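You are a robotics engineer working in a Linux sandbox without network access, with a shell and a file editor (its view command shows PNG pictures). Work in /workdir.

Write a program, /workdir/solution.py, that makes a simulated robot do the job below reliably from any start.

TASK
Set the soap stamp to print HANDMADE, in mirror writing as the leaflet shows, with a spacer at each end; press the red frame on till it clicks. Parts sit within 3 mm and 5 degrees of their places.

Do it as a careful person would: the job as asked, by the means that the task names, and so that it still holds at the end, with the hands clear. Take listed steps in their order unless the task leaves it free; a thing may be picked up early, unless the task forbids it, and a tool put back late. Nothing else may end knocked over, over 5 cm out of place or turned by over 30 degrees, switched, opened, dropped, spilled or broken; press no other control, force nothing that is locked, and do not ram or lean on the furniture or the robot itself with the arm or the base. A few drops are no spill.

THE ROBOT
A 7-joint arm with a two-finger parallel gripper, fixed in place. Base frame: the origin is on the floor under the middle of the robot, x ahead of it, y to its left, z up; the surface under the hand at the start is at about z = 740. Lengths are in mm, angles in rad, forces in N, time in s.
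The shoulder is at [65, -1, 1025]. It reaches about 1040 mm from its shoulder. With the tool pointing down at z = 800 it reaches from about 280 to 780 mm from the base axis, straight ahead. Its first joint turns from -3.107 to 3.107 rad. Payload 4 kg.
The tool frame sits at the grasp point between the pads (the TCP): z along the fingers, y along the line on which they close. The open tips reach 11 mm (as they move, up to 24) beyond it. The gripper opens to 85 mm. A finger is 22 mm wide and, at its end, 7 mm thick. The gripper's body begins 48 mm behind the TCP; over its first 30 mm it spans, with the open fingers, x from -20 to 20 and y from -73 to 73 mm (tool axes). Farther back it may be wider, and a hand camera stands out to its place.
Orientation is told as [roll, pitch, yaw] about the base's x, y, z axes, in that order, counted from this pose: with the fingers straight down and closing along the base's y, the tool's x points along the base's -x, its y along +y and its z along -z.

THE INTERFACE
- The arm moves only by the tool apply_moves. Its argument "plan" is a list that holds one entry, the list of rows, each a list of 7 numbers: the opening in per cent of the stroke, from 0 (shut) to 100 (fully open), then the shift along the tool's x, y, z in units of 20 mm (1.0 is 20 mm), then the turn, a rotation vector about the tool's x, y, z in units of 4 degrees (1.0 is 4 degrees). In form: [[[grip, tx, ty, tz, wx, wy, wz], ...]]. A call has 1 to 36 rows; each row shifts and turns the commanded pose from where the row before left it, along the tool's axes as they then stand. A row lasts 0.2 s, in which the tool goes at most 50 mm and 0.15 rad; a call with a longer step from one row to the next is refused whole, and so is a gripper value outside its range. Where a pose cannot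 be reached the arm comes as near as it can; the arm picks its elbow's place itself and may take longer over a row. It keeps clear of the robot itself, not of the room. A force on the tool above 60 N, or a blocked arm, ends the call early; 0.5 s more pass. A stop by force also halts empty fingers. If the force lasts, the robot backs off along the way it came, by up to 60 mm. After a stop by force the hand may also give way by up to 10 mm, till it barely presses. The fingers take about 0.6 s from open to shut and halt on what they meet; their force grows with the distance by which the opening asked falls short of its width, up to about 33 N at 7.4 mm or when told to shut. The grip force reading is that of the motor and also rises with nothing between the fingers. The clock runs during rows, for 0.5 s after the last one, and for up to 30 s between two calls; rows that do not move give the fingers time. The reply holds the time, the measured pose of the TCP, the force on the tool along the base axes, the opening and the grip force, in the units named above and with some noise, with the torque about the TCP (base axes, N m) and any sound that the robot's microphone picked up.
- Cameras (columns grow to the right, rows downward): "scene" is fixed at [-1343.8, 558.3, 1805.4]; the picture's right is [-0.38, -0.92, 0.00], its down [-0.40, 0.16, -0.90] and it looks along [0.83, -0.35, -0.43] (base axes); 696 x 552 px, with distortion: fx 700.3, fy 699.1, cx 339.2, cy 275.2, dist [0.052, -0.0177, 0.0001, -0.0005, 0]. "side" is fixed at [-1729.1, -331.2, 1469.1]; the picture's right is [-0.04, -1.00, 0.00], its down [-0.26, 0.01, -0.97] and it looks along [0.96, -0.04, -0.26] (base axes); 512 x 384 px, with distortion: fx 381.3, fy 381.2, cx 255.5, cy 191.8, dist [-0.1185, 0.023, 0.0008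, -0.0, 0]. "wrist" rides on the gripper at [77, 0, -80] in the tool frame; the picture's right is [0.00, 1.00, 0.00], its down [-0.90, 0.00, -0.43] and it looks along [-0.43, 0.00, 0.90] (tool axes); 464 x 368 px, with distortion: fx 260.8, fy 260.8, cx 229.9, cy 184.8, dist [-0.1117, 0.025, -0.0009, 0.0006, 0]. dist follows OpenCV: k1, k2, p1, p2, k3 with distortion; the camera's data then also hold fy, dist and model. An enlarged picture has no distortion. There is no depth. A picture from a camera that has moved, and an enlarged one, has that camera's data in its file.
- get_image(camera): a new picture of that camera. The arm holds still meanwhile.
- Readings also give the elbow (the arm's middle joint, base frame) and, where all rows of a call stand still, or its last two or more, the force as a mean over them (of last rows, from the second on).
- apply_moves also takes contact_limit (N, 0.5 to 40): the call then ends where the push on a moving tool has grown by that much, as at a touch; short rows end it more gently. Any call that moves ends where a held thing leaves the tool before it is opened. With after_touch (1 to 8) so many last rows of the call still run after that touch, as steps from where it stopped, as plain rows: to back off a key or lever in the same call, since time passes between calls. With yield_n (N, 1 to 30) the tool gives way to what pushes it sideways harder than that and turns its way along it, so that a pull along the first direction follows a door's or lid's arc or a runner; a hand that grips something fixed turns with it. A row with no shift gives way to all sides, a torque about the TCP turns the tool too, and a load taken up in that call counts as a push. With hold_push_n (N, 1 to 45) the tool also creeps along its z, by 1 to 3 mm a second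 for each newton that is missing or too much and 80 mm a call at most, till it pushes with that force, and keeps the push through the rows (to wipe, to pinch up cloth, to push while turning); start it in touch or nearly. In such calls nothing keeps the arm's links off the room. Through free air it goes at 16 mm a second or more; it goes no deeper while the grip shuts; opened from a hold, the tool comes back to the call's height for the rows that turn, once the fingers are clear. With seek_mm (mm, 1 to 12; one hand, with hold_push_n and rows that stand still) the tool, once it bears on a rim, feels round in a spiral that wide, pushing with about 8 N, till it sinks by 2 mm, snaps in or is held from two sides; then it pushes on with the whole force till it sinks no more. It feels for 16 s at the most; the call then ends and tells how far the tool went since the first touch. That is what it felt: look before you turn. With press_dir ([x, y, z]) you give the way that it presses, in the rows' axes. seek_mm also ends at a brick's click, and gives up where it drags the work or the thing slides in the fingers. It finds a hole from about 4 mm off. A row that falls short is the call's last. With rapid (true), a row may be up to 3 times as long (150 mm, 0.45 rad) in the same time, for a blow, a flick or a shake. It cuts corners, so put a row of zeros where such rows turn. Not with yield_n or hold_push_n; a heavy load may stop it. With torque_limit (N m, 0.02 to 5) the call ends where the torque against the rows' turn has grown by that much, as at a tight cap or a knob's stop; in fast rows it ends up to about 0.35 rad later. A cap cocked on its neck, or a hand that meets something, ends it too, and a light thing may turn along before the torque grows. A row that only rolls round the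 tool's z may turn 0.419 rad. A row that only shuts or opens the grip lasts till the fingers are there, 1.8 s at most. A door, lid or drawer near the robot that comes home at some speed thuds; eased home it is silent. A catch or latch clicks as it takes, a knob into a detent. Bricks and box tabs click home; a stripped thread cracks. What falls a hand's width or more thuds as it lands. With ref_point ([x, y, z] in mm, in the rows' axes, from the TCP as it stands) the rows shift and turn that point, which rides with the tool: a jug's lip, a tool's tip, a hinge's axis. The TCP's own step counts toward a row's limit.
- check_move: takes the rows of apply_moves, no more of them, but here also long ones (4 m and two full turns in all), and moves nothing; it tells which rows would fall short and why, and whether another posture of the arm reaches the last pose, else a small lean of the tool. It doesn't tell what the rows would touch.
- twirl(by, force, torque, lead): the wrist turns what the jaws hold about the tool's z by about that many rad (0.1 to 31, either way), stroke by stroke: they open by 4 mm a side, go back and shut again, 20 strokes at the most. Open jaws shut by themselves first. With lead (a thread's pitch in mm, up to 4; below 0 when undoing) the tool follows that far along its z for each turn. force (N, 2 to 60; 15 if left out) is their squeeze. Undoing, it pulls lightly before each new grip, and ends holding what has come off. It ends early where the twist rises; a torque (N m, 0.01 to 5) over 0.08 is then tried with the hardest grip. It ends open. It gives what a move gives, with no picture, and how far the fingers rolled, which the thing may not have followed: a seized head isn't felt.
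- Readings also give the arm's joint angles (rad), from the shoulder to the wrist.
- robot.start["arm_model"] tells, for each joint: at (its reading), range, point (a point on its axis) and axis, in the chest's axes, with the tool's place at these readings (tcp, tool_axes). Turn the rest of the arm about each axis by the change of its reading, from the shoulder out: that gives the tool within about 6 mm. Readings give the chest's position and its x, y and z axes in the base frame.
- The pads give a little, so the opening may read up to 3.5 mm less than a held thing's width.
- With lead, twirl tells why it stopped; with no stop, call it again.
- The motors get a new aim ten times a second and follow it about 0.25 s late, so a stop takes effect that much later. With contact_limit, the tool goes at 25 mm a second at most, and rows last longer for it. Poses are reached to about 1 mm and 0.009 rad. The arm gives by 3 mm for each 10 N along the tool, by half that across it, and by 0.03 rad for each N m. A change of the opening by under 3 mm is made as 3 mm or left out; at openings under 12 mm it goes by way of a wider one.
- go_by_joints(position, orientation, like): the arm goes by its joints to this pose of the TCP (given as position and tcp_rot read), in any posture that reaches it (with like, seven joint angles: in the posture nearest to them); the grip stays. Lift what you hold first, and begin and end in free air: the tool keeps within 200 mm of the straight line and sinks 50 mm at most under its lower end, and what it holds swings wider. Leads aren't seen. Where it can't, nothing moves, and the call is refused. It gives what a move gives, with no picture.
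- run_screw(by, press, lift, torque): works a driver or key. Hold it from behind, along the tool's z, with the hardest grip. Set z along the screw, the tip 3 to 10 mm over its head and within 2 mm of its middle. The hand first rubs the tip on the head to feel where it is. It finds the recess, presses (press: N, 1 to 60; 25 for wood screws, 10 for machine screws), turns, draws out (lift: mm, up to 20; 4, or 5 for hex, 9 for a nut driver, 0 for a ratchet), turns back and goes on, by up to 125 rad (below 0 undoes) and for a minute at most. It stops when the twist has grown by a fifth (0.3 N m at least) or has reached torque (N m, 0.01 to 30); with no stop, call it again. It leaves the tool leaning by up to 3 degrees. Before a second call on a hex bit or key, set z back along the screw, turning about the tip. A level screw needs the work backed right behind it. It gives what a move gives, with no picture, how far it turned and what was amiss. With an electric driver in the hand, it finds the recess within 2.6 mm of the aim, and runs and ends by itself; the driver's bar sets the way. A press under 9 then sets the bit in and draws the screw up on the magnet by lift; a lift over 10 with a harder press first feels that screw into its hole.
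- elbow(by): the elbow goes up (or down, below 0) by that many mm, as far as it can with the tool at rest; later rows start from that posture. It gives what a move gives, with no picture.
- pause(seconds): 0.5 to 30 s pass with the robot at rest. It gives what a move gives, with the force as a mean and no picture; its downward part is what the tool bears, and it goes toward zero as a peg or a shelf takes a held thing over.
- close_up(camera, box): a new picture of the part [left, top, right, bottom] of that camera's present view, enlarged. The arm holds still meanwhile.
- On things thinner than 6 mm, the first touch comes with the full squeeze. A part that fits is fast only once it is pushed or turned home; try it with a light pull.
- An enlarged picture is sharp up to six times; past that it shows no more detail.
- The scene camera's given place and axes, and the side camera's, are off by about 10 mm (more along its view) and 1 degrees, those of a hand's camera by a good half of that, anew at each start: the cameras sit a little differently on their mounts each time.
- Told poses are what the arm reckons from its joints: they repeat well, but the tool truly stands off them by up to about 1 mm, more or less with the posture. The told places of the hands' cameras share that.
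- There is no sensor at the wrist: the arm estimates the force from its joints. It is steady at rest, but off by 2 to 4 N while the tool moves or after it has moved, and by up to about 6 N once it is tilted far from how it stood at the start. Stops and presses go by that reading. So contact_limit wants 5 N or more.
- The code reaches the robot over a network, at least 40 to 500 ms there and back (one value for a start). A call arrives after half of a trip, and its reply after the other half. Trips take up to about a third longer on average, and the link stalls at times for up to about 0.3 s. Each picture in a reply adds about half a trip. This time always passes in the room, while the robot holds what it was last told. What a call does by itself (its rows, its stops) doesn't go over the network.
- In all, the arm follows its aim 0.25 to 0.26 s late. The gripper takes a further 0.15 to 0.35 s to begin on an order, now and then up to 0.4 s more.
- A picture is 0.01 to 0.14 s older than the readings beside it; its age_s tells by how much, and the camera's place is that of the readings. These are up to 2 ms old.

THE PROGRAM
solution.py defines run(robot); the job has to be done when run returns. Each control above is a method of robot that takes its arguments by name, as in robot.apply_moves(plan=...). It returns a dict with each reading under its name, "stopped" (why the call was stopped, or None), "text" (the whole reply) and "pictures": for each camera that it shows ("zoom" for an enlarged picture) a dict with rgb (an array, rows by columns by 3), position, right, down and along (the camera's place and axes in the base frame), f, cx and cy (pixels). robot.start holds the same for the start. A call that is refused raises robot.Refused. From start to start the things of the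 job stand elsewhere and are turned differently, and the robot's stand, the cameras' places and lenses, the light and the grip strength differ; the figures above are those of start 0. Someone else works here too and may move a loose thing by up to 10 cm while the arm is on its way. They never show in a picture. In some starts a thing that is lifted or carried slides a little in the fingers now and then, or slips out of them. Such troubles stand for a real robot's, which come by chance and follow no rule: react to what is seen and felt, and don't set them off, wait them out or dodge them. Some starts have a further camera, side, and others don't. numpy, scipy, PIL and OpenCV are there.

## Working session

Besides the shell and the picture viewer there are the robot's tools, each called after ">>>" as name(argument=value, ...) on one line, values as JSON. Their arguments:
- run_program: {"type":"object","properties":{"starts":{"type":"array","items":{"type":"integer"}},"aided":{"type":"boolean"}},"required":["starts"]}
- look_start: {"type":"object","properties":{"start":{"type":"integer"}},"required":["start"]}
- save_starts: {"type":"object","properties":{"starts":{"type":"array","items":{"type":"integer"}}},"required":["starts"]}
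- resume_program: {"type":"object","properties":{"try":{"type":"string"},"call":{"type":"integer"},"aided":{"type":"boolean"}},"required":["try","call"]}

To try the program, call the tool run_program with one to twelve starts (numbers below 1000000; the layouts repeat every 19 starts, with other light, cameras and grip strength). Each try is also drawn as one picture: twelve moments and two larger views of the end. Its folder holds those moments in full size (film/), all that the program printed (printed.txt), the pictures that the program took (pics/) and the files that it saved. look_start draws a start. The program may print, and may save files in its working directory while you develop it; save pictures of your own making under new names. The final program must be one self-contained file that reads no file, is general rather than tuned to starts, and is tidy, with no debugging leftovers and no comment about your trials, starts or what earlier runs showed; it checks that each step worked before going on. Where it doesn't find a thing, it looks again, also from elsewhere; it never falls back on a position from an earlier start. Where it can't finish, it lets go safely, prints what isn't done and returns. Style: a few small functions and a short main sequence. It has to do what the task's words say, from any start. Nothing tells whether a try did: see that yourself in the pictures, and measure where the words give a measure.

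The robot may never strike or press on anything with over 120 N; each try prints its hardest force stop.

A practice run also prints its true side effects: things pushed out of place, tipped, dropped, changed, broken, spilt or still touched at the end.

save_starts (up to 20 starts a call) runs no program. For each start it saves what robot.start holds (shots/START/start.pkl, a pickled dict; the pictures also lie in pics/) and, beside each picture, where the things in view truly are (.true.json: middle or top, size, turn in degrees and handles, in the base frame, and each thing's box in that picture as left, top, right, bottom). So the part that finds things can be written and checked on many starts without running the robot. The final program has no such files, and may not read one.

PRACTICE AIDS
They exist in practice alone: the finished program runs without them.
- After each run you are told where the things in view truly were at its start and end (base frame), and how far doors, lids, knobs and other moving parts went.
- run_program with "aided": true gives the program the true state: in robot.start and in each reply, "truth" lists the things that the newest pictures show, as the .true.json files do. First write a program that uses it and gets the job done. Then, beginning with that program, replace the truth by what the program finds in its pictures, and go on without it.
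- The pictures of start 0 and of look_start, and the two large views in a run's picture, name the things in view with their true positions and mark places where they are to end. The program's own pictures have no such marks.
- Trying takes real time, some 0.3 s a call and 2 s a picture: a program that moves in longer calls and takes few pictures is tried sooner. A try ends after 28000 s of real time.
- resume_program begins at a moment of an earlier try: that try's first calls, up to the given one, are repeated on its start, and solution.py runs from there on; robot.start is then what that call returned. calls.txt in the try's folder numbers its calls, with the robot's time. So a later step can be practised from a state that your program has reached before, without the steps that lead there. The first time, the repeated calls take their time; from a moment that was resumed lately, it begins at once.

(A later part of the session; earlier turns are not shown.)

View /workdir/v/w.png

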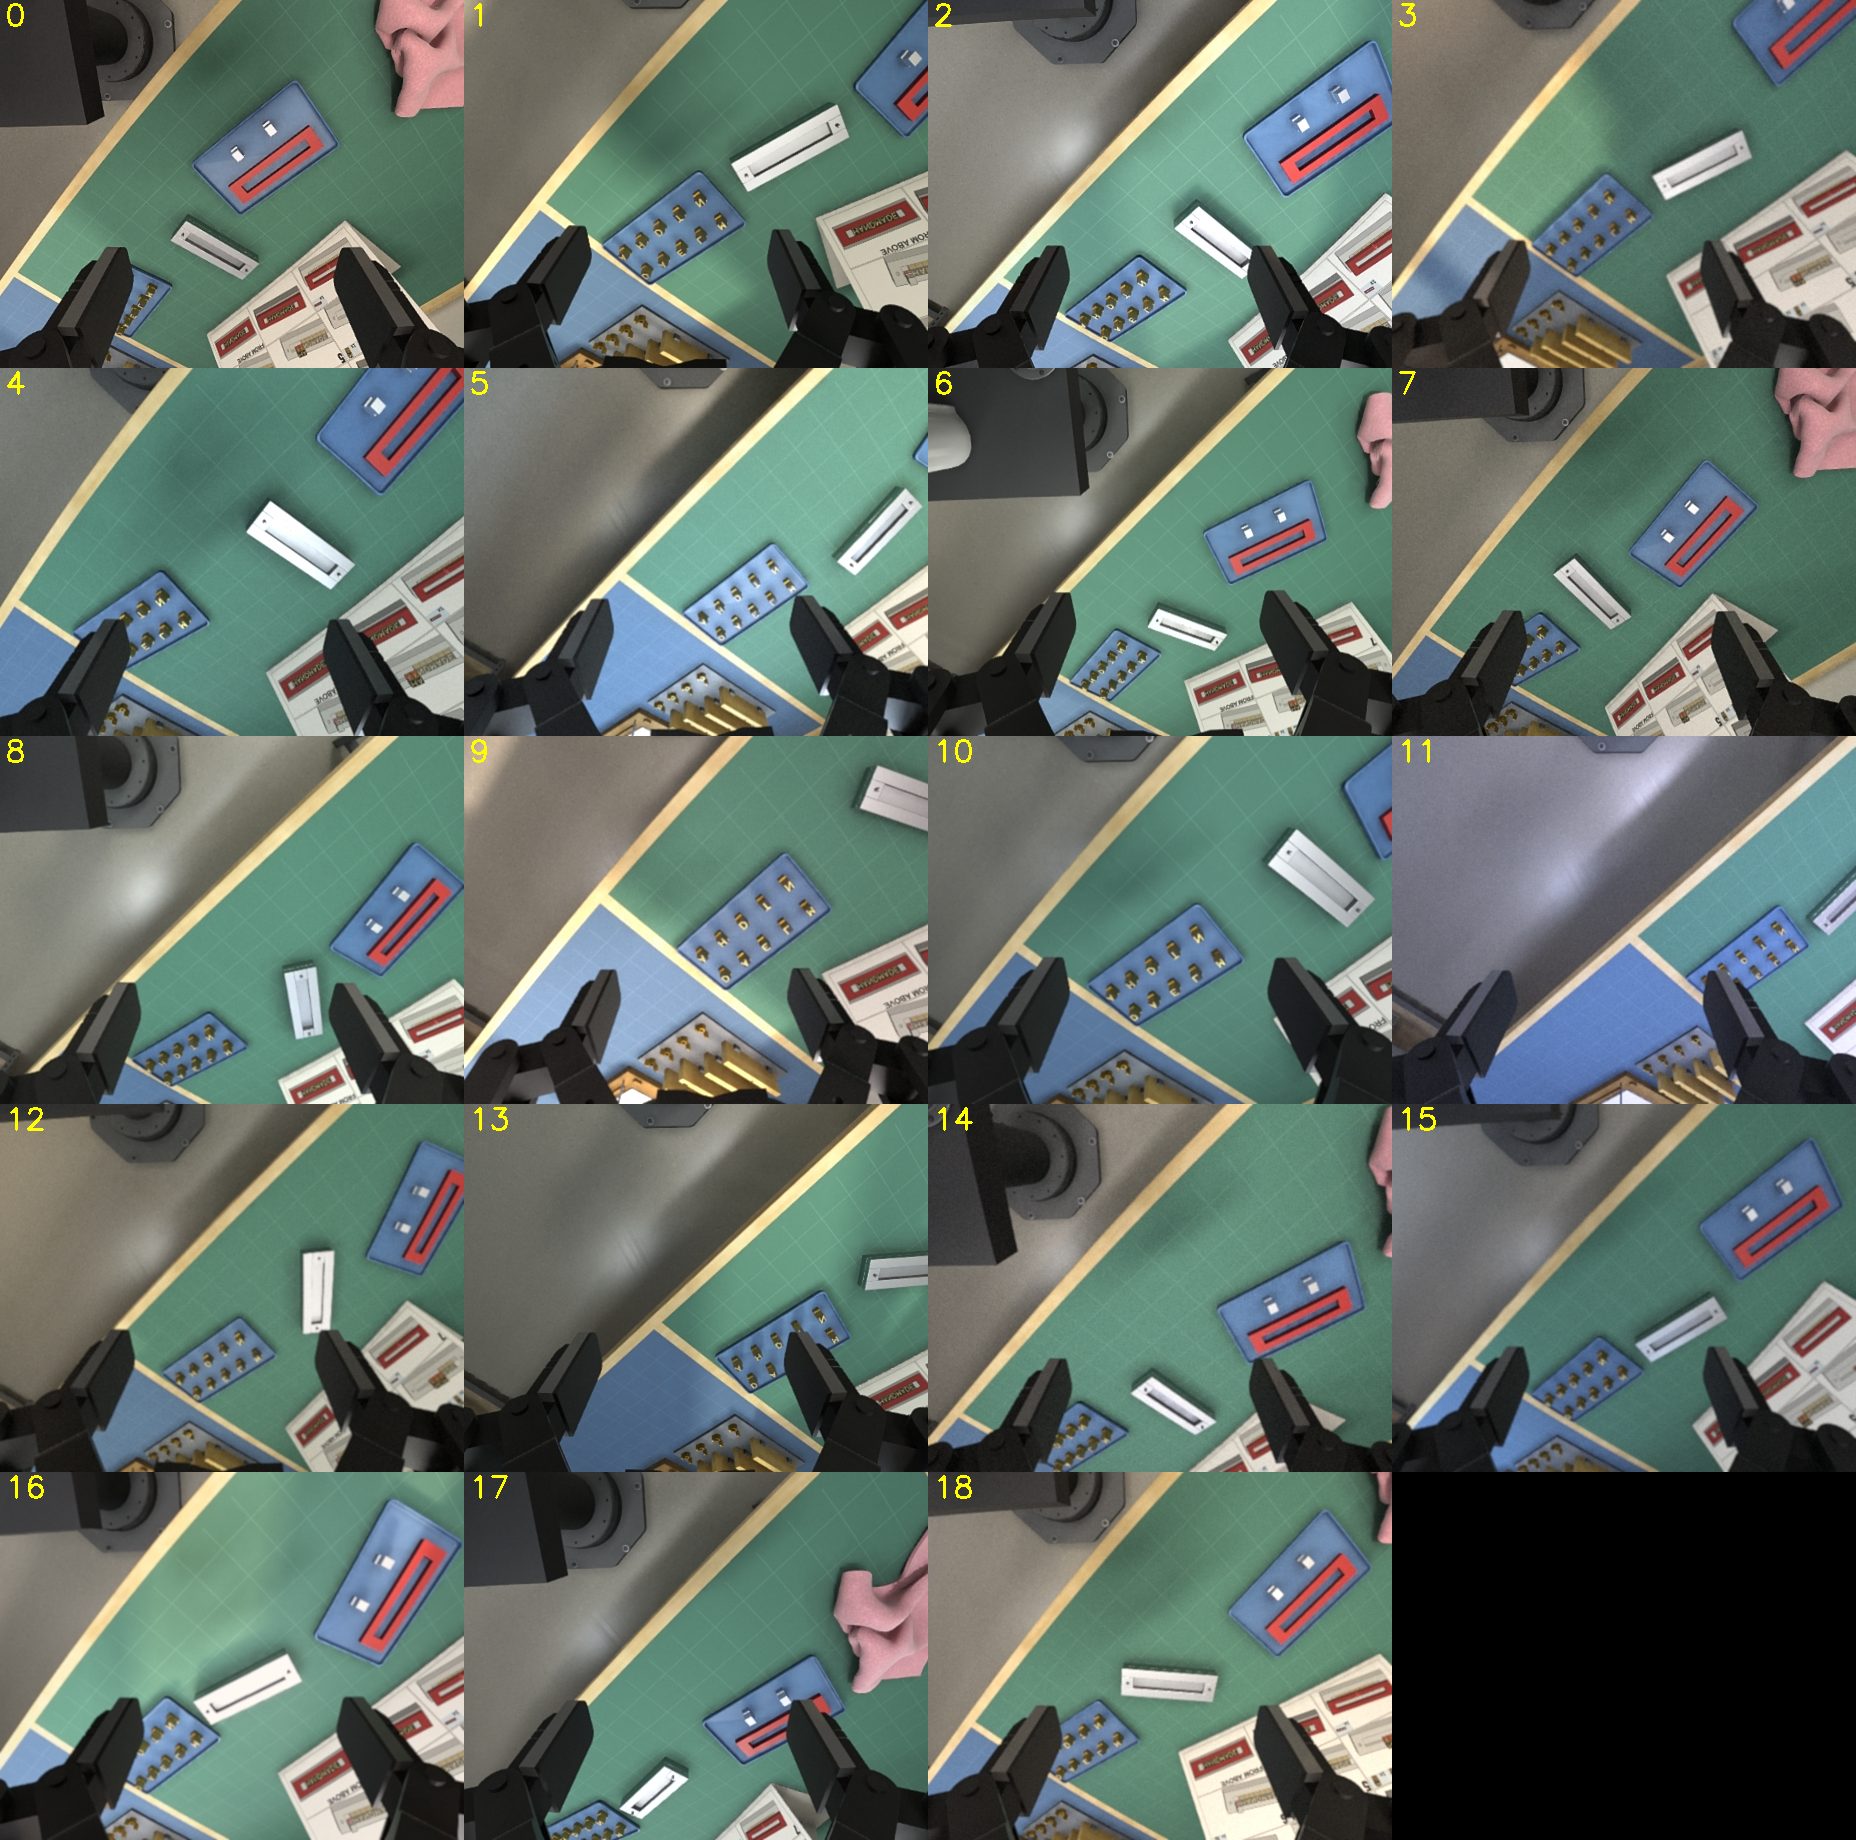

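View /workdir/v/s.png

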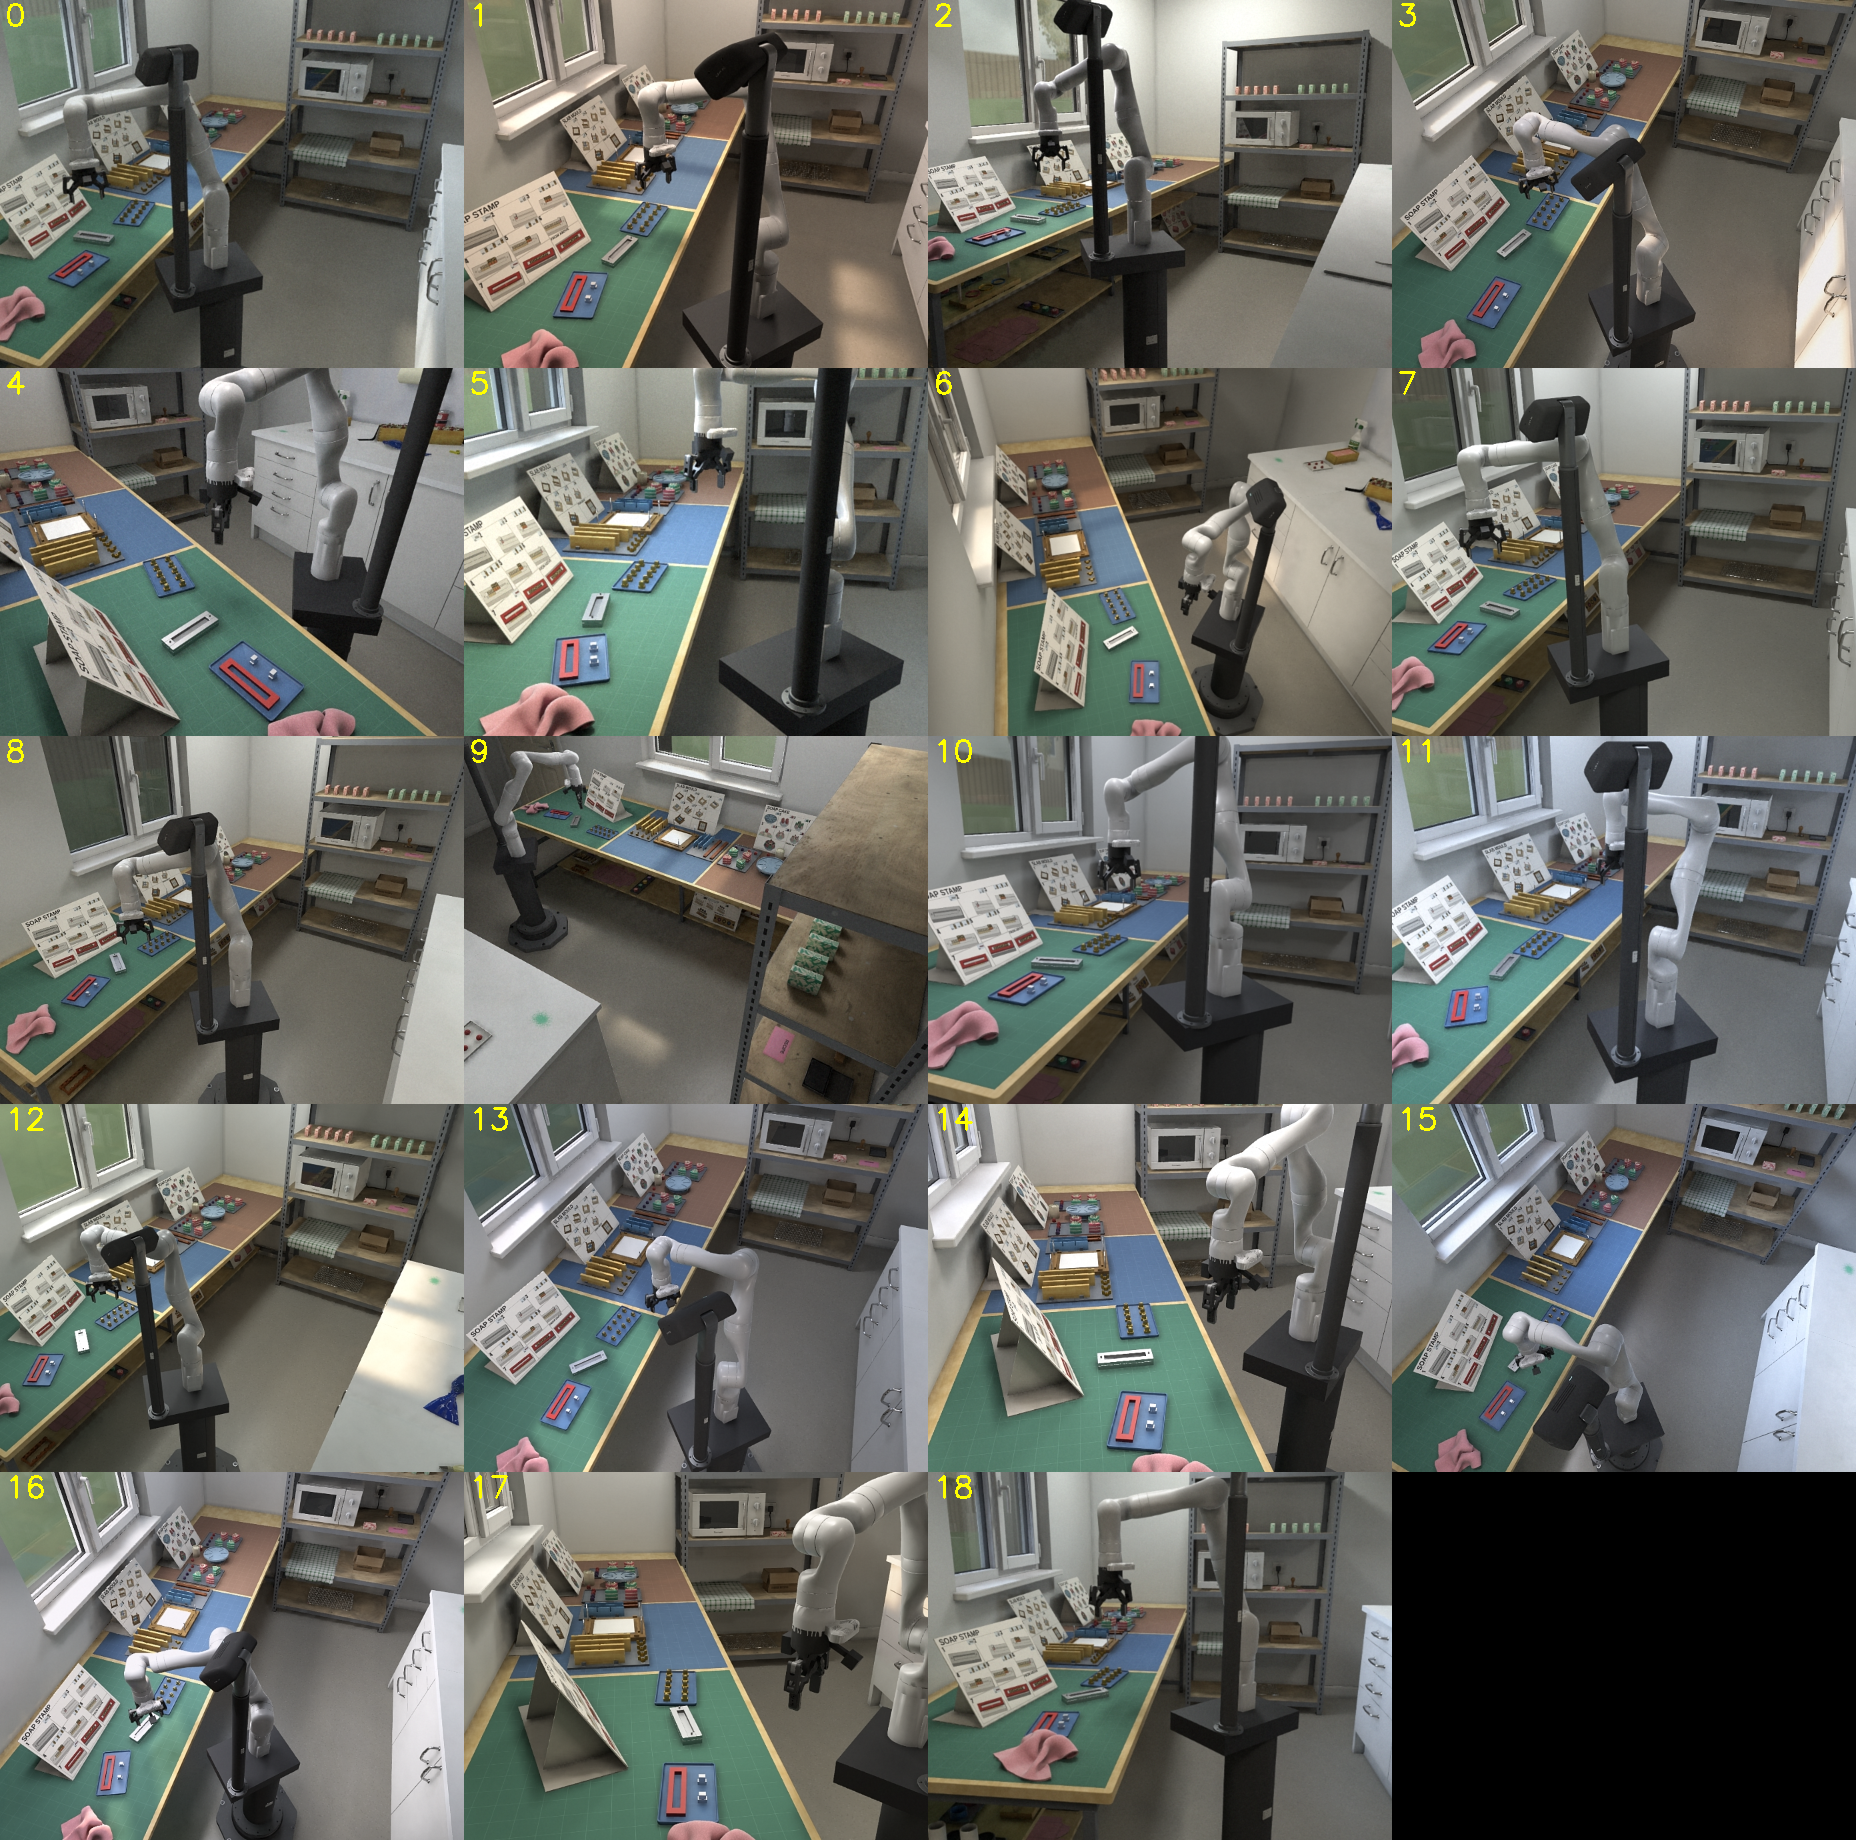

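```bash
cd /workdir; python3 -c "
import json,numpy as np,glob
for s in range(19):
    T={}
    for c in ['scene','wrist','side']:
        for t in json.load(open(f'shots/{s}/pics/000_{c}.true.json'))['things']:
            T[(t['name'],tuple(t['centre']))]=t
    T=list(T.values())
    st=[t for t in T if 'steel' in t['name']][0]
    print(s,'stamp',st['centre'],st['size'],st['yaw'])
    for t in T:
        if t is st: continue
        if 'letter' in t['name'] and s>2: 
            print(t['name'][7],t['centre'][:2],t['yaw'],end=';');continue
        print('   ',t['name'],t['centre'],t.get('size'),t.get('yaw'))
"
```

```text
0 stamp [389.0, 411.0, 755.0] [160.0, 52.0, 31.0] 54.0
    letter e block [568.0, 228.0, 756.0] [12.0, 20.0, 24.0] -34.0
    letter d block [538.0, 183.0, 756.0] [12.0, 20.0, 24.0] -34.0
    letter a block [608.0, 136.0, 756.0] [12.0, 20.0, 24.0] -34.0
    letter m block [499.0, 274.0, 756.0] [12.0, 20.0, 24.0] -34.0
    letter d block [638.0, 181.0, 756.0] [12.0, 20.0, 24.0] -34.0
    letter n block [469.0, 230.0, 756.0] [12.0, 20.0, 24.0] -34.0
    letter a block [603.0, 204.0, 756.0] [12.0, 20.0, 24.0] -34.0
    letter h block [573.0, 159.0, 756.0] [12.0, 20.0, 24.0] -34.0
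    blank spacer [167.0, 492.0, 755.0] [12.0, 20.0, 22.0] -50.0
    blank spacer [206.0, 446.0, 755.0] [12.0, 20.0, 22.0] -50.0
    red keeper frame [228.0, 505.0, 749.0] [156.0, 40.0, 10.0] -50.0
    frame tray [209.0, 489.0, 745.0] [200.0, 125.0, 11.0] -50.0
    washcloth [41.0, 702.0, 761.0] None None
1 stamp [518.0, 280.0, 755.0] [160.0, 52.0, 31.0] 123.0
    letter e block [696.0, 129.0, 756.0] [12.0, 20.0, 24.0] -49.0
    letter d block [655.0, 94.0, 756.0] [12.0, 20.0, 24.0] -49.0
    letter a block [710.0, 30.0, 756.0] [12.0, 20.0, 24.0] -49.0
    letter m block [641.0, 193.0, 756.0] [12.0, 20.0, 24.0] -49.0
    letter d block [751.0, 65.0, 756.0] [12.0, 20.0, 24.0] -49.0
    letter n block [600.0, 157.0, 756.0] [12.0, 20.0, 24.0] -49.0
    letter a block [723.0, 97.0, 756.0] [12.0, 20.0, 24.0] -49.0
    letter h block [682.0, 62.0, 756.0] [12.0, 20.0, 24.0] -49.0
    blank spacer [341.0, 457.0, 755.0] [12.0, 20.0, 22.0] -34.0
    blank spacer [391.0, 424.0, 755.0] [12.0, 20.0, 22.0] -34.0
    red keeper frame [396.0, 487.0, 749.0] [156.0, 40.0, 10.0] -34.0
    letter t block [628.0, 126.0, 756.0] [12.0, 20.0, 24.0] -49.0
    letter l block [669.0, 161.0, 756.0] [12.0, 20.0, 24.0] -49.0
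    type tray [675.0, 111.0, 745.0] [225.0, 125.0, 11.0] -49.0
    frame tray [382.0, 466.0, 745.0] [200.0, 125.0, 11.0] -34.0
2 stamp [486.0, 402.0, 755.0] [160.0, 52.0, 31.0] 48.0
    letter e block [660.0, 253.0, 756.0] [12.0, 20.0, 24.0] -45.0
    letter d block [622.0, 215.0, 756.0] [12.0, 20.0, 24.0] -45.0
    letter a block [682.0, 156.0, 756.0] [12.0, 20.0, 24.0] -45.0
    letter m block [601.0, 313.0, 756.0] [12.0, 20.0, 24.0] -45.0
    letter d block [720.0, 194.0, 756.0] [12.0, 20.0, 24.0] -45.0
    letter n block [563.0, 274.0, 756.0] [12.0, 20.0, 24.0] -45.0
    letter a block [690.0, 223.0, 756.0] [12.0, 20.0, 24.0] -45.0
    letter h block [652.0, 185.0, 756.0] [12.0, 20.0, 24.0] -45.0
    blank spacer [257.0, 534.0, 755.0] [12.0, 20.0, 22.0] -50.0
    blank spacer [295.0, 487.0, 755.0] [12.0, 20.0, 22.0] -50.0
    red keeper frame [318.0, 546.0, 749.0] [156.0, 40.0, 10.0] -50.0
    frame tray [299.0, 530.0, 745.0] [200.0, 125.0, 11.0] -50.0
    letter t block [593.0, 245.0, 756.0] [12.0, 20.0, 24.0] -45.0
    letter l block [631.0, 283.0, 756.0] [12.0, 20.0, 24.0] -45.0
    type tray [641.0, 234.0, 745.0] [225.0, 125.0, 11.0] -45.0
3 stamp [515.0, 426.0, 755.0] [160.0, 52.0, 31.0] 120.0
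e [674.0, 251.0] -45.0;d [636.0, 212.0] -45.0;a [696.0, 153.0] -45.0;m [615.0, 310.0] -45.0;d [734.0, 191.0] -45.0;n [577.0, 272.0] -45.0;a [704.0, 221.0] -45.0;h [666.0, 183.0] -45.0;    blank spacer [230.0, 560.0, 755.0] [12.0, 20.0, 22.0] -44.0
    blank spacer [273.0, 518.0, 755.0] [12.0, 20.0, 22.0] -44.0
    red keeper frame [290.0, 579.0, 749.0] [156.0, 40.0, 10.0] -44.0
t [607.0, 242.0] -45.0;l [645.0, 280.0] -45.0;    type tray [655.0, 231.0, 745.0] [225.0, 125.0, 11.0] -45.0
4 stamp [441.0, 374.0, 755.0] [160.0, 52.0, 31.0] -125.0
e [621.0, 130.0] -54.0;d [577.0, 98.0] -54.0;a [626.0, 30.0] -54.0;m [572.0, 198.0] -54.0;d [670.0, 61.0] -54.0;n [528.0, 167.0] -54.0;a [645.0, 95.0] -54.0;h [601.0, 64.0] -54.0;    blank spacer [211.0, 477.0, 755.0] [12.0, 20.0, 22.0] -35.0
    blank spacer [260.0, 442.0, 755.0] [12.0, 20.0, 22.0] -35.0
    red keeper frame [267.0, 504.0, 749.0] [156.0, 40.0, 10.0] -35.0
t [553.0, 132.0] -54.0;l [597.0, 164.0] -54.0;    frame tray [253.0, 484.0, 745.0] [200.0, 125.0, 11.0] -35.0
    type tray [599.0, 114.0, 745.0] [225.0, 125.0, 11.0] -54.0
5 stamp [540.0, 348.0, 755.0] [160.0, 52.0, 31.0] -34.0
e [701.0, 143.0] -48.0;d [661.0, 106.0] -48.0;a [717.0, 44.0] -48.0;m [644.0, 205.0] -48.0;d [757.0, 81.0] -48.0;n [604.0, 168.0] -48.0;a [729.0, 112.0] -48.0;h [689.0, 75.0] -48.0;    blank spacer [308.0, 465.0, 755.0] [12.0, 20.0, 22.0] -24.0
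    blank spacer [362.0, 441.0, 755.0] [12.0, 20.0, 22.0] -24.0
    red keeper frame [357.0, 503.0, 749.0] [156.0, 40.0, 10.0] -24.0
t [632.0, 137.0] -48.0;    type tray [681.0, 124.0, 745.0] [225.0, 125.0, 11.0] -48.0
l [672.0, 174.0] -48.0;6 stamp [438.0, 405.0, 755.0] [160.0, 52.0, 31.0] 64.0
e [589.0, 256.0] -37.0;d [556.0, 213.0] -37.0;a [623.0, 162.0] -37.0;m [522.0, 307.0] -37.0;d [656.0, 205.0] -37.0;n [490.0, 264.0] -37.0;a [623.0, 230.0] -37.0;h [590.0, 187.0] -37.0;    blank spacer [196.0, 551.0, 755.0] [12.0, 20.0, 22.0] -62.0
    blank spacer [224.0, 498.0, 755.0] [12.0, 20.0, 22.0] -62.0
    red keeper frame [258.0, 551.0, 749.0] [156.0, 40.0, 10.0] -62.0
    frame tray [236.0, 539.0, 745.0] [200.0, 125.0, 11.0] -62.0
7 stamp [468.0, 321.0, 755.0] [160.0, 52.0, 31.0] 38.0
e [658.0, 174.0] -53.0;d [615.0, 141.0] -53.0;a [666.0, 75.0] -53.0;m [607.0, 241.0] -53.0;d [709.0, 108.0] -53.0;n [564.0, 208.0] -53.0;a [684.0, 141.0] -53.0;h [641.0, 108.0] -53.0;    blank spacer [303.0, 484.0, 755.0] [12.0, 20.0, 22.0] -36.0
    blank spacer [351.0, 448.0, 755.0] [12.0, 20.0, 22.0] -36.0
    red keeper frame [359.0, 511.0, 749.0] [156.0, 40.0, 10.0] -36.0
    frame tray [345.0, 490.0, 745.0] [200.0, 125.0, 11.0] -36.0
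8 stamp [455.0, 543.0, 755.0] [160.0, 52.0, 31.0] -166.0
e [623.0, 343.0] -51.0;d [581.0, 308.0] -51.0;a [634.0, 243.0] -51.0;m [570.0, 408.0] -51.0;d [676.0, 278.0] -51.0;n [528.0, 374.0] -51.0;a [649.0, 310.0] -51.0;h [607.0, 276.0] -51.0;    blank spacer [248.0, 663.0, 755.0] [12.0, 20.0, 22.0] -30.0
    blank spacer [300.0, 632.0, 755.0] [12.0, 20.0, 22.0] -30.0
    red keeper frame [302.0, 695.0, 749.0] [156.0, 40.0, 10.0] -30.0
    frame tray [289.0, 673.0, 745.0] [200.0, 125.0, 11.0] -30.0
t [554.0, 341.0] -51.0;9 stamp [456.0, 363.0, 755.0] [160.0, 52.0, 31.0] 77.0
e [665.0, 177.0] -45.0;d [626.0, 139.0] -45.0;a [686.0, 79.0] -45.0;m [605.0, 236.0] -45.0;d [724.0, 117.0] -45.0;n [567.0, 198.0] -45.0;a [694.0, 147.0] -45.0;h [656.0, 109.0] -45.0;    blank spacer [279.0, 522.0, 755.0] [12.0, 20.0, 22.0] -33.0
    blank spacer [330.0, 490.0, 755.0] [12.0, 20.0, 22.0] -33.0
    red keeper frame [334.0, 552.0, 749.0] [156.0, 40.0, 10.0] -33.0
t [597.0, 168.0] -45.0;    type tray [645.0, 158.0, 745.0] [225.0, 125.0, 11.0] -45.0
l [635.0, 206.0] -45.0;    wing nut [856.0, 78.0, 758.0] [35.0, 17.0, 21.0] -135.0
10 stamp [443.0, 397.0, 755.0] [160.0, 52.0, 31.0] -123.0
e [618.0, 207.0] -50.0;d [577.0, 172.0] -50.0;a [631.0, 108.0] -50.0;m [564.0, 271.0] -50.0;d [672.0, 142.0] -50.0;n [523.0, 236.0] -50.0;a [645.0, 175.0] -50.0;h [604.0, 140.0] -50.0;    blank spacer [261.0, 515.0, 755.0] [12.0, 20.0, 22.0] -47.0
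    blank spacer [302.0, 471.0, 755.0] [12.0, 20.0, 22.0] -47.0
    red keeper frame [321.0, 531.0, 749.0] [156.0, 40.0, 10.0] -47.0
t [550.0, 204.0] -50.0;l [591.0, 239.0] -50.0;    type tray [597.0, 189.0, 745.0] [225.0, 125.0, 11.0] -50.0
    frame tray [303.0, 514.0, 745.0] [200.0, 125.0, 11.0] -47.0
11 stamp [530.0, 426.0, 755.0] [160.0, 52.0, 31.0] -35.0
e [698.0, 281.0] -44.0;d [660.0, 242.0] -44.0;a [721.0, 184.0] -44.0;m [637.0, 340.0] -44.0;d [758.0, 223.0] -44.0;n [600.0, 301.0] -44.0;a [728.0, 252.0] -44.0;h [690.0, 213.0] -44.0;    blank spacer [304.0, 551.0, 755.0] [12.0, 20.0, 22.0] -8.0
    blank spacer [363.0, 542.0, 755.0] [12.0, 20.0, 22.0] -8.0
    red keeper frame [341.0, 601.0, 749.0] [156.0, 40.0, 10.0] -8.0
12 stamp [459.0, 481.0, 755.0] [160.0, 52.0, 31.0] -173.0
e [653.0, 315.0] -50.0;d [612.0, 280.0] -50.0;a [666.0, 216.0] -50.0;m [599.0, 379.0] -50.0;d [708.0, 251.0] -50.0;n [558.0, 344.0] -50.0;a [680.0, 283.0] -50.0;h [639.0, 248.0] -50.0;    blank spacer [279.0, 629.0, 755.0] [12.0, 20.0, 22.0] -16.0
    blank spacer [337.0, 612.0, 755.0] [12.0, 20.0, 22.0] -16.0
    red keeper frame [323.0, 673.0, 749.0] [156.0, 40.0, 10.0] -16.0
t [585.0, 312.0] -50.0;l [626.0, 347.0] -50.0;13 stamp [517.0, 452.0, 755.0] [160.0, 52.0, 31.0] 95.0
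e [695.0, 278.0] -52.0;d [652.0, 245.0] -52.0;a [703.0, 179.0] -52.0;m [643.0, 345.0] -52.0;d [746.0, 212.0] -52.0;n [601.0, 312.0] -52.0;a [720.0, 245.0] -52.0;h [678.0, 212.0] -52.0;    blank spacer [324.0, 583.0, 755.0] [12.0, 20.0, 22.0] -44.0
    blank spacer [368.0, 541.0, 755.0] [12.0, 20.0, 22.0] -44.0
    red keeper frame [384.0, 602.0, 749.0] [156.0, 40.0, 10.0] -44.0
t [626.0, 278.0] -52.0;    type tray [673.0, 262.0, 745.0] [225.0, 125.0, 11.0] -52.0
l [669.0, 311.0] -52.0;14 stamp [417.0, 472.0, 755.0] [160.0, 52.0, 31.0] -134.0
e [564.0, 283.0] -45.0;d [526.0, 244.0] -45.0;a [585.0, 185.0] -45.0;m [505.0, 342.0] -45.0;d [623.0, 223.0] -45.0;n [466.0, 304.0] -45.0;a [594.0, 253.0] -45.0;h [555.0, 215.0] -45.0;    blank spacer [188.0, 652.0, 755.0] [12.0, 20.0, 22.0] -59.0
    blank spacer [219.0, 601.0, 755.0] [12.0, 20.0, 22.0] -59.0
    red keeper frame [251.0, 655.0, 749.0] [156.0, 40.0, 10.0] -59.0
    frame tray [229.0, 642.0, 745.0] [200.0, 125.0, 11.0] -59.0
    washcloth [41.0, 772.0, 761.0] None None
15 stamp [498.0, 414.0, 755.0] [160.0, 52.0, 31.0] -53.0
e [660.0, 253.0] -45.0;d [622.0, 215.0] -45.0;a [682.0, 156.0] -45.0;m [601.0, 313.0] -45.0;d [720.0, 194.0] -45.0;n [563.0, 274.0] -45.0;a [690.0, 223.0] -45.0;h [652.0, 185.0] -45.0;    blank spacer [256.0, 545.0, 755.0] [12.0, 20.0, 22.0] -49.0
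    blank spacer [295.0, 500.0, 755.0] [12.0, 20.0, 22.0] -49.0
    red keeper frame [317.0, 558.0, 749.0] [156.0, 40.0, 10.0] -49.0
    frame tray [298.0, 542.0, 745.0] [200.0, 125.0, 11.0] -49.0
t [593.0, 245.0] -45.0;l [631.0, 283.0] -45.0;16 stamp [394.0, 432.0, 755.0] [160.0, 52.0, 31.0] -60.0
e [554.0, 288.0] -45.0;d [516.0, 250.0] -45.0;a [576.0, 191.0] -45.0;m [495.0, 348.0] -45.0;d [614.0, 229.0] -45.0;n [457.0, 310.0] -45.0;a [584.0, 259.0] -45.0;h [546.0, 221.0] -45.0;    blank spacer [206.0, 606.0, 755.0] [12.0, 20.0, 22.0] -23.0
    blank spacer [261.0, 582.0, 755.0] [12.0, 20.0, 22.0] -23.0
    red keeper frame [255.0, 645.0, 749.0] [156.0, 40.0, 10.0] -23.0
    frame tray [245.0, 622.0, 745.0] [200.0, 125.0, 11.0] -23.0
t [486.0, 280.0] -45.0;l [525.0, 318.0] -45.0;    type tray [535.0, 269.0, 745.0] [225.0, 125.0, 11.0] -45.0
17 stamp [546.0, 324.0, 755.0] [160.0, 52.0, 31.0] -38.0
e [732.0, 174.0] -53.0;d [689.0, 141.0] -53.0;a [740.0, 75.0] -53.0;m [681.0, 241.0] -53.0;d [783.0, 107.0] -53.0;n [638.0, 208.0] -53.0;a [758.0, 141.0] -53.0;h [715.0, 108.0] -53.0;    blank spacer [332.0, 538.0, 755.0] [12.0, 20.0, 22.0] -53.0
    blank spacer [368.0, 490.0, 755.0] [12.0, 20.0, 22.0] -53.0
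    red keeper frame [394.0, 547.0, 749.0] [156.0, 40.0, 10.0] -53.0
    frame tray [374.0, 532.0, 745.0] [200.0, 125.0, 11.0] -53.0
    washcloth [218.0, 666.0, 761.0] None None
18 stamp [446.0, 373.0, 755.0] [160.0, 52.0, 31.0] 85.0
e [623.0, 208.0] -54.0;d [580.0, 176.0] -54.0;a [630.0, 109.0] -54.0;m [573.0, 276.0] -54.0;d [673.0, 141.0] -54.0;n [530.0, 244.0] -54.0;a [648.0, 174.0] -54.0;h [605.0, 142.0] -54.0;    blank spacer [245.0, 571.0, 755.0] [12.0, 20.0, 22.0] -40.0
    blank spacer [291.0, 532.0, 755.0] [12.0, 20.0, 22.0] -40.0
    red keeper frame [303.0, 594.0, 749.0] [156.0, 40.0, 10.0] -40.0
    frame tray [287.0, 574.0, 745.0] [200.0, 125.0, 11.0] -40.0
t [555.0, 210.0] -54.0;
```

```bash
cd /workdir; cat > lib0.py <<'EOF'
import numpy as np, cv2, pickle
from scipy.spatial.transform import Rotation as Rot
R0=np.diag([-1.,1,-1])
def rot_of(rpy): return Rot.from_euler('xyz',rpy).as_matrix()@R0
def down(yaw,pitch=0): return Rot.from_euler('xyz',[0,pitch,yaw]).as_matrix()@R0
class Arm:
    def __init__(s,robot):
        s.r=robot; s.last=robot.start; s.p=np.array(robot.start['position'],float); s.R=rot_of(robot.start['tcp_rot']); s.g=100; s.n=0
    def rows(s,p,R,step=40,turn=.13):
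        rv=Rot.from_matrix(s.R.T@R).as_rotvec(); d=np.array(p)-s.p
        n=int(max(1,np.ceil(np.linalg.norm(d)/step),np.ceil(np.linalg.norm(rv)/turn)))
        out=[]
        for i in range(n):
            out.append([s.g,*(s.R.T@d/n/20),*(np.degrees(rv/n)/4)])
            s.R=s.R@Rot.from_rotvec(rv/n).as_matrix()
        s.p=np.array(p,float)
        return [[float(x) for x in r] for r in out]
    def go(s,p,R=None,step=40,still=1,**kw):
        rows=s.rows(p,s.R if R is None else R,step)+[[s.g,0,0,0,0,0,0]]*still
        for i in range(0,len(rows),36):
            s.last=s.r.apply_moves(plan=[rows[i:i+36]],**kw)
        print('go',np.round(p,1),'->',s.last['position'],s.last['tcp_rot'],s.last['wrist_force'],s.last['stopped'],list(s.last['pictures']),s.last['time'])
        return s.last
    def save(s,name,r):
        pickle.dump(r,open(name+'.pkl','wb'))
EOF
cat lib0.py > solution.py; cat >> solution.py <<'EOF'
def run(robot):
    a=Arm(robot)
    print(dir(robot))
    r=robot.close_up(camera='scene',box=[0,250,230,480]); print(r['text']); a.save('scene_leaf',r)
    # leaflet
    r=a.go([500,330,1020],down(np.radians(45),-.5)); print(r['text'])
    r=robot.get_image(camera='wrist'); print(r['text']); a.save('leaf',r)
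    for b in ([0,0,232,184],[232,0,464,184],[116,0,348,184],[116,92,348,276],[116,184,348,368]):
        r=robot.close_up(camera='wrist',box=b); print(r['text'],{k:v for k,v in r['pictures']['zoom'].items() if k!='rgb'},r['pictures']['zoom']['rgb'].shape)
    for name,p,yaw in (('stamp',[518,280,860],33),('type',[675,111,880],41),('frame',[382,466,880],56)):
        a.go(a.p*[1,1,0]+[0,0,950],down(np.radians(yaw)))
        a.go([p[0],p[1],950]); a.go(p)
        r=robot.get_image(camera='wrist'); a.save(name,r)
        r=robot.close_up(camera='wrist',box=[116,92,348,276]); a.save(name+'z',r)
EOF
```

```text
(no output)
```

>>> run_program(starts=[1], aided=true)

```text
start 1: the program ran to its end; ended at 20 s after 23 calls; force stops 0; side effects: none; picture: runs/002_start1/film.png
truly, at the start (base frame, mm): steel stamp block middle [518.0, 280.0, 755.0], turned 123.0 degrees; letter e block middle [696.0, 129.0, 756.0], turned -49.0 degrees; letter d block middle [655.0, 94.0, 756.0], turned -49.0 degrees; letter a block middle [710.0, 30.0, 756.0], turned -49.0 degrees; letter m block middle [641.0, 193.0, 756.0], turned -49.0 degrees; letter d block middle [751.0, 65.0, 756.0], turned -49.0 degrees; letter n block middle [600.0, 157.0, 756.0], turned -49.0 degrees; letter a block middle [723.0, 97.0, 756.0], turned -49.0 degrees; letter h block middle [682.0, 62.0, 756.0], turned -49.0 degrees; blank spacer middle [341.0, 457.0, 755.0], turned -34.0 degrees; blank spacer middle [391.0, 424.0, 755.0], turned -34.0 degrees; red keeper frame middle [396.0, 487.0, 749.0], turned -34.0 degrees; letter t block middle [628.0, 126.0, 756.0], turned -49.0 degrees; letter l block middle [669.0, 161.0, 756.0], turned -49.0 degrees; type tray middle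 [675.0, 111.0, 745.0], turned -49.0 degrees; frame tray middle [382.0, 466.0, 745.0], turned -34.0 degrees
truly, at the end (base frame, mm): steel stamp block middle [518.0, 280.0, 755.0], turned 123.0 degrees; letter e block middle [696.0, 129.0, 756.0], turned -49.0 degrees; letter d block middle [655.0, 94.0, 756.0], turned -49.0 degrees; letter a block middle [710.0, 30.0, 756.0], turned -49.0 degrees; letter m block middle [641.0, 193.0, 756.0], turned -49.0 degrees; letter d block middle [751.0, 65.0, 756.0], turned -49.0 degrees; letter n block middle [600.0, 157.0, 756.0], turned -49.0 degrees; letter a block middle [723.0, 97.0, 756.0], turned -49.0 degrees; letter h block middle [682.0, 62.0, 756.0], turned -49.0 degrees; blank spacer middle [341.0, 457.0, 755.0], turned -34.0 degrees; blank spacer middle [391.0, 424.0, 755.0], turned -34.0 degrees; red keeper frame middle [396.0, 487.0, 749.0], turned -34.0 degrees; frame tray middle [382.0, 466.0, 745.0], turned -34.0 degrees; leaflet middle [629.0, 583.0, 873.0], turned -63.0 degrees; washcloth middle [183.0, 631.0, 761.0], its own corners [[255.0, 624.0, 743.0], [151.0, 605.0, 743.0], [52.0, 662.0, 749.0], [268.0, 723.0, 745.0]], 40% lying open; column mould base middle [566.0, 496.0, 473.0], turned -45.0 degrees
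ow a turn about the tool's z of: [6.283, -0.698]
chest position: [-0.0, -0.1, 1024.8]
chest axes: [[1.0, 0.0, 0.0], [0.0, 1.0, 0.0], [0.0, 0.0, 1.0]]
taken
1.77 times; it has an f, cx and cy of its own {'position': array([ 424.3,  255.7, 1054.4]), 'right': array([-7.092e-01,  7.050e-01,  3.000e-04]), 'down': array([0.4154, 0.4176, 0.8081]), 'along': array([ 0.5695,  0.5733, -0.589 ]), 'f': 461.2, 'cx': 460.1, 'cy': 371.7, 'age_s': 0.021} (374, 464, 3)
1.77 times; it has an f, cx and cy of its own {'position': array([ 424.2,  255.7, 1054.4]), 'right': array([-7.091e-01,  7.051e-01,  3.000e-04]), 'down': array([0.4155, 0.4175, 0.8081]), 'along': array([ 0.5696,  0.5732, -0.589 ]), 'f': 462.3, 'cx': -3.9, 'cy': 371.8, 'age_s': 0.028} (374, 464, 3)
1.85 times; it has an f, cx and cy of its own {'position': array([ 424.3,  255.7, 1054.4]), 'right': array([-7.091e-01,  7.051e-01,  2.000e-04]), 'down': array([0.4154, 0.4176, 0.8082]), 'along': array([ 0.5697,  0.5732, -0.5889]), 'f': 483.6, 'cx': 228.0, 'cy': 372.1, 'age_s': 0.034} (374, 464, 3)
1.93 times; it has an f, cx and cy of its own {'position': array([ 424.3,  255.7, 1054.5]), 'right': array([-7.091e-01,  7.051e-01,  1.000e-04]), 'down': array([0.4153, 0.4176, 0.8082]), 'along': array([ 0.5698,  0.5731, -0.5889]), 'f': 502.6, 'cx': 227.8, 'cy': 188.2, 'age_s': 0.041} (374, 464, 3)
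1.85 times; it has an f, cx and cy of its own {'position': array([ 424.3,  255.7, 1054.5]), 'right': array([-7.090e-01,  7.052e-01,  1.000e-04]), 'down': array([0.4153, 0.4176, 0.8082]), 'along': array([ 0.5698,  0.5731, -0.5889]), 'f': 482.1, 'cx': 228.0, 'cy': 4.2, 'age_s': 0.047} (374, 464, 3)
go [500. 330. 950.] -> [499.2, 330.0, 950.1] [-0.003, -0.002, 0.574] [0.8, 0.0, 1.8] None [] 5.4
go [518 280 950] -> [517.8, 280.4, 950.2] [-0.001, -0.003, 0.574] [0.5, 2.1, 1.4] None [] 6.5
go [518 280 860] -> [518.0, 279.7, 860.5] [-0.003, -0.002, 0.574] [0.3, -0.6, 1.9] None [] 7.9
go [518. 280. 950.] -> [517.8, 279.6, 950.8] [0.002, 0.0, 0.716] [1.3, 0.4, -0.8] None [] 9.6
go [675 111 950] -> [660.4, 125.2, 950.0] [0.0, -0.004, 0.714] [1.4, 0.4, -0.1] None [] 12.9
go [675 111 880] -> [660.8, 125.1, 879.9] [0.0, -0.005, 0.714] [0.9, 0.4, 1.3] None [] 14.1
go [675. 111. 950.] -> [660.7, 124.8, 892.6] [0.0, -0.005, 0.759] [-0.3, -0.4, 0.3] None [] 15.2
go [382 466 950] -> [450.5, 535.2, 892.7] [0.0, -0.006, 0.757] [0.9, -0.3, 0.5] None [] 18.5
go [382 466 880] -> [451.1, 534.8, 823.2] [0.0, -0.006, 0.757] [0.5, 0.3, 0.7] None [] 19.7
```

```bash
cd /workdir; ls -R runs/002_start1; cat runs/002_start1/calls.txt; head -c 5000 runs/002_start1/printed.txt
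```

```text
runs/002_start1:
calls.txt
film
film.png
frame.pkl
framez.pkl
leaf.pkl
pics
printed.txt
scene_leaf.pkl
solution.py
stamp.pkl
stampz.pkl
type.pkl
typez.pkl

runs/002_start1/film:
00_0s.png
01_0s.png
02_5s.png
03_5s.png
04_5s.png
05_13s.png
06_13s.png
07_19s.png
08_19s.png
09_19s.png
10_20s.png
11_20s.png

runs/002_start1/pics:
000_scene.json
000_scene.png
000_side.json
000_side.png
000_wrist.json
000_wrist.png
001_zoom.json
001_zoom.png
003_wrist.json
003_wrist.png
004_zoom.json
004_zoom.png
005_zoom.json
005_zoom.png
006_zoom.json
006_zoom.png
007_zoom.json
007_zoom.png
008_zoom.json
008_zoom.png
013_wrist.json
013_wrist.png
014_zoom.json
014_zoom.png
019_wrist.json
019_wrist.png
020_zoom.json
020_zoom.png
025_wrist.json
025_wrist.png
026_zoom.json
026_zoom.png
1 0.1 s close_up
2 2.7 s apply_moves
3 2.8 s get_image
4 3.0 s close_up
5 3.1 s close_up
6 3.2 s close_up
7 3.4 s close_up
8 3.5 s close_up
9 5.4 s apply_moves
10 6.5 s apply_moves
11 7.9 s apply_moves
12 8.0 s get_image
13 8.2 s close_up
14 9.6 s apply_moves
15 12.9 s apply_moves
16 14.1 s apply_moves
17 14.2 s get_image
18 14.3 s close_up
19 15.2 s apply_moves
20 18.5 s apply_moves
21 19.7 s apply_moves
22 19.8 s get_image
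23 19.9 s close_up
['Refused', '__class__', '__delattr__', '__dict__', '__dir__', '__doc__', '__eq__', '__firstlineno__', '__format__', '__ge__', '__getattr__', '__getattribute__', '__getstate__', '__gt__', '__hash__', '__init__', '__init_subclass__', '__le__', '__lt__', '__module__', '__ne__', '__new__', '__reduce__', '__reduce_ex__', '__repr__', '__setattr__', '__sizeof__', '__static_attributes__', '__str__', '__subclasshook__', '__weakref__', '_answer', '_n', 'start']
2.40 times; it has an f, cx and cy of its own
go [ 500  330 1020] -> [499.5, 330.2, 1020.2] [0.0, -0.498, 0.789] [2.2, -1.1, 0.8] None [] 2.7
time: 2.7
position: [499.5, 330.2, 1020.2]
tcp_rot: [0.0, -0.498, 0.789]
wrist_force: [2.2, -1.1, 0.8]
wrist_torque: [0.03, 0.02, 0.13]
width: 85.0
gripper_force: 0.1
joint angles: [-0.113, 0.48, -1.03, 1.702, 0.606, 0.733, 2.806]
elbow: [246.9, -30.0, 1400.0]
joints allow a turn about the tool's z of: [6.283, -0.698]
chest position: [-0.0, -0.1, 1024.8]
chest axes: [[1.0, 0.0, 0.0], [0.0, 1.0, 0.0], [0.0, 0.0, 1.0]]
taken
1.77 times; it has an f, cx and cy of its own {'position': array([ 424.3,  255.7, 1054.4]), 'right': array([-7.092e-01,  7.050e-01,  3.000e-04]), 'down': array([0.4154, 0.4176, 0.8081]), 'along': array([ 0.5695,  0.5733, -0.589 ]), 'f': 461.2, 'cx': 460.1, 'cy': 371.7, 'age_s': 0.021} (374, 464, 3)
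1.77 times; it has an f, cx and cy of its own {'position': array([ 424.2,  255.7, 1054.4]), 'right': array([-7.091e-01,  7.051e-01,  3.000e-04]), 'down': array([0.4155, 0.4175, 0.8081]), 'along': array([ 0.5696,  0.5732, -0.589 ]), 'f': 462.3, 'cx': -3.9, 'cy': 371.8, 'age_s': 0.028} (374, 464, 3)
1.85 times; it has an f, cx and cy of its own {'position': array([ 424.3,  255.7, 1054.4]), 'right': array([-7.091e-01,  7.051e-01,  2.000e-04]), 'down': array([0.4154, 0.4176, 0.8082]), 'along': array([ 0.5697,  0.5732, -0.5889]), 'f': 483.6, 'cx': 228.0, 'cy': 372.1, 'age_s': 0.034} (374, 464, 3)
1.93 times; it has an f, cx and cy of its own {'position': array([ 424.3,  255.7, 1054.5]), 'right': array([-7.091e-01,  7.051e-01,  1.000e-04]), 'down': array([0.4153, 0.4176, 0.8082]), 'along': array([ 0.5698,  0.5731, -0.5889]), 'f': 502.6, 'cx': 227.8, 'cy': 188.2, 'age_s': 0.041} (374, 464, 3)
1.85 times; it has an f, cx and cy of its own {'position': array([ 424.3,  255.7, 1054.5]), 'right': array([-7.090e-01,  7.052e-01,  1.000e-04]), 'down': array([0.4153, 0.4176, 0.8082]), 'along': array([ 0.5698,  0.5731, -0.5889]), 'f': 482.1, 'cx': 228.0, 'cy': 4.2, 'age_s': 0.047} (374, 464, 3)
go [500. 330. 950.] -> [499.2, 330.0, 950.1] [-0.003, -0.002, 0.574] [0.8, 0.0, 1.8] None [] 5.4
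go [518 280 950] -> [517.8, 280.4, 950.2] [-0.001, -0.003, 0.574] [0.5, 2.1, 1.4] None [] 6.5
go [518 280 860] -> [518.0, 279.7, 860.5] [-0.003, -0.002, 0.574] [0.3, -0.6, 1.9] None [] 7.9
go [518. 280. 950.] -> [517.8, 279.6, 950.8] [0.002, 0.0, 0.716] [1.3, 0.4, -0.8] None [] 9.6
go [675 111 950] -> [660.4, 125.2, 950.0] [0.0, -0.004, 0.714] [1.4, 0.4, -0.1] None [] 12.9
go [675 111 880] -> [660.8, 125.1, 879.9] [0.0, -0.005, 0.714] [0.9, 0.4, 1.3] None [] 14.1
go [675. 111. 950.] -> [660.7, 124.8, 892.6] [0.0, -0.005, 0.759] [-0.3, -0.4, 0.3] None [] 15.2
go [382 466 950] -> [450.5, 535.2, 892.7] [0.0, -0.006, 0.757] [0.9, -0.3, 0.5] None [] 18.5
go [382 466 880] -> [451.1, 534.8, 823.2] [0.0, -0.006, 0.757] [0.5, 0.3, 0.7] None [] 19.7
```

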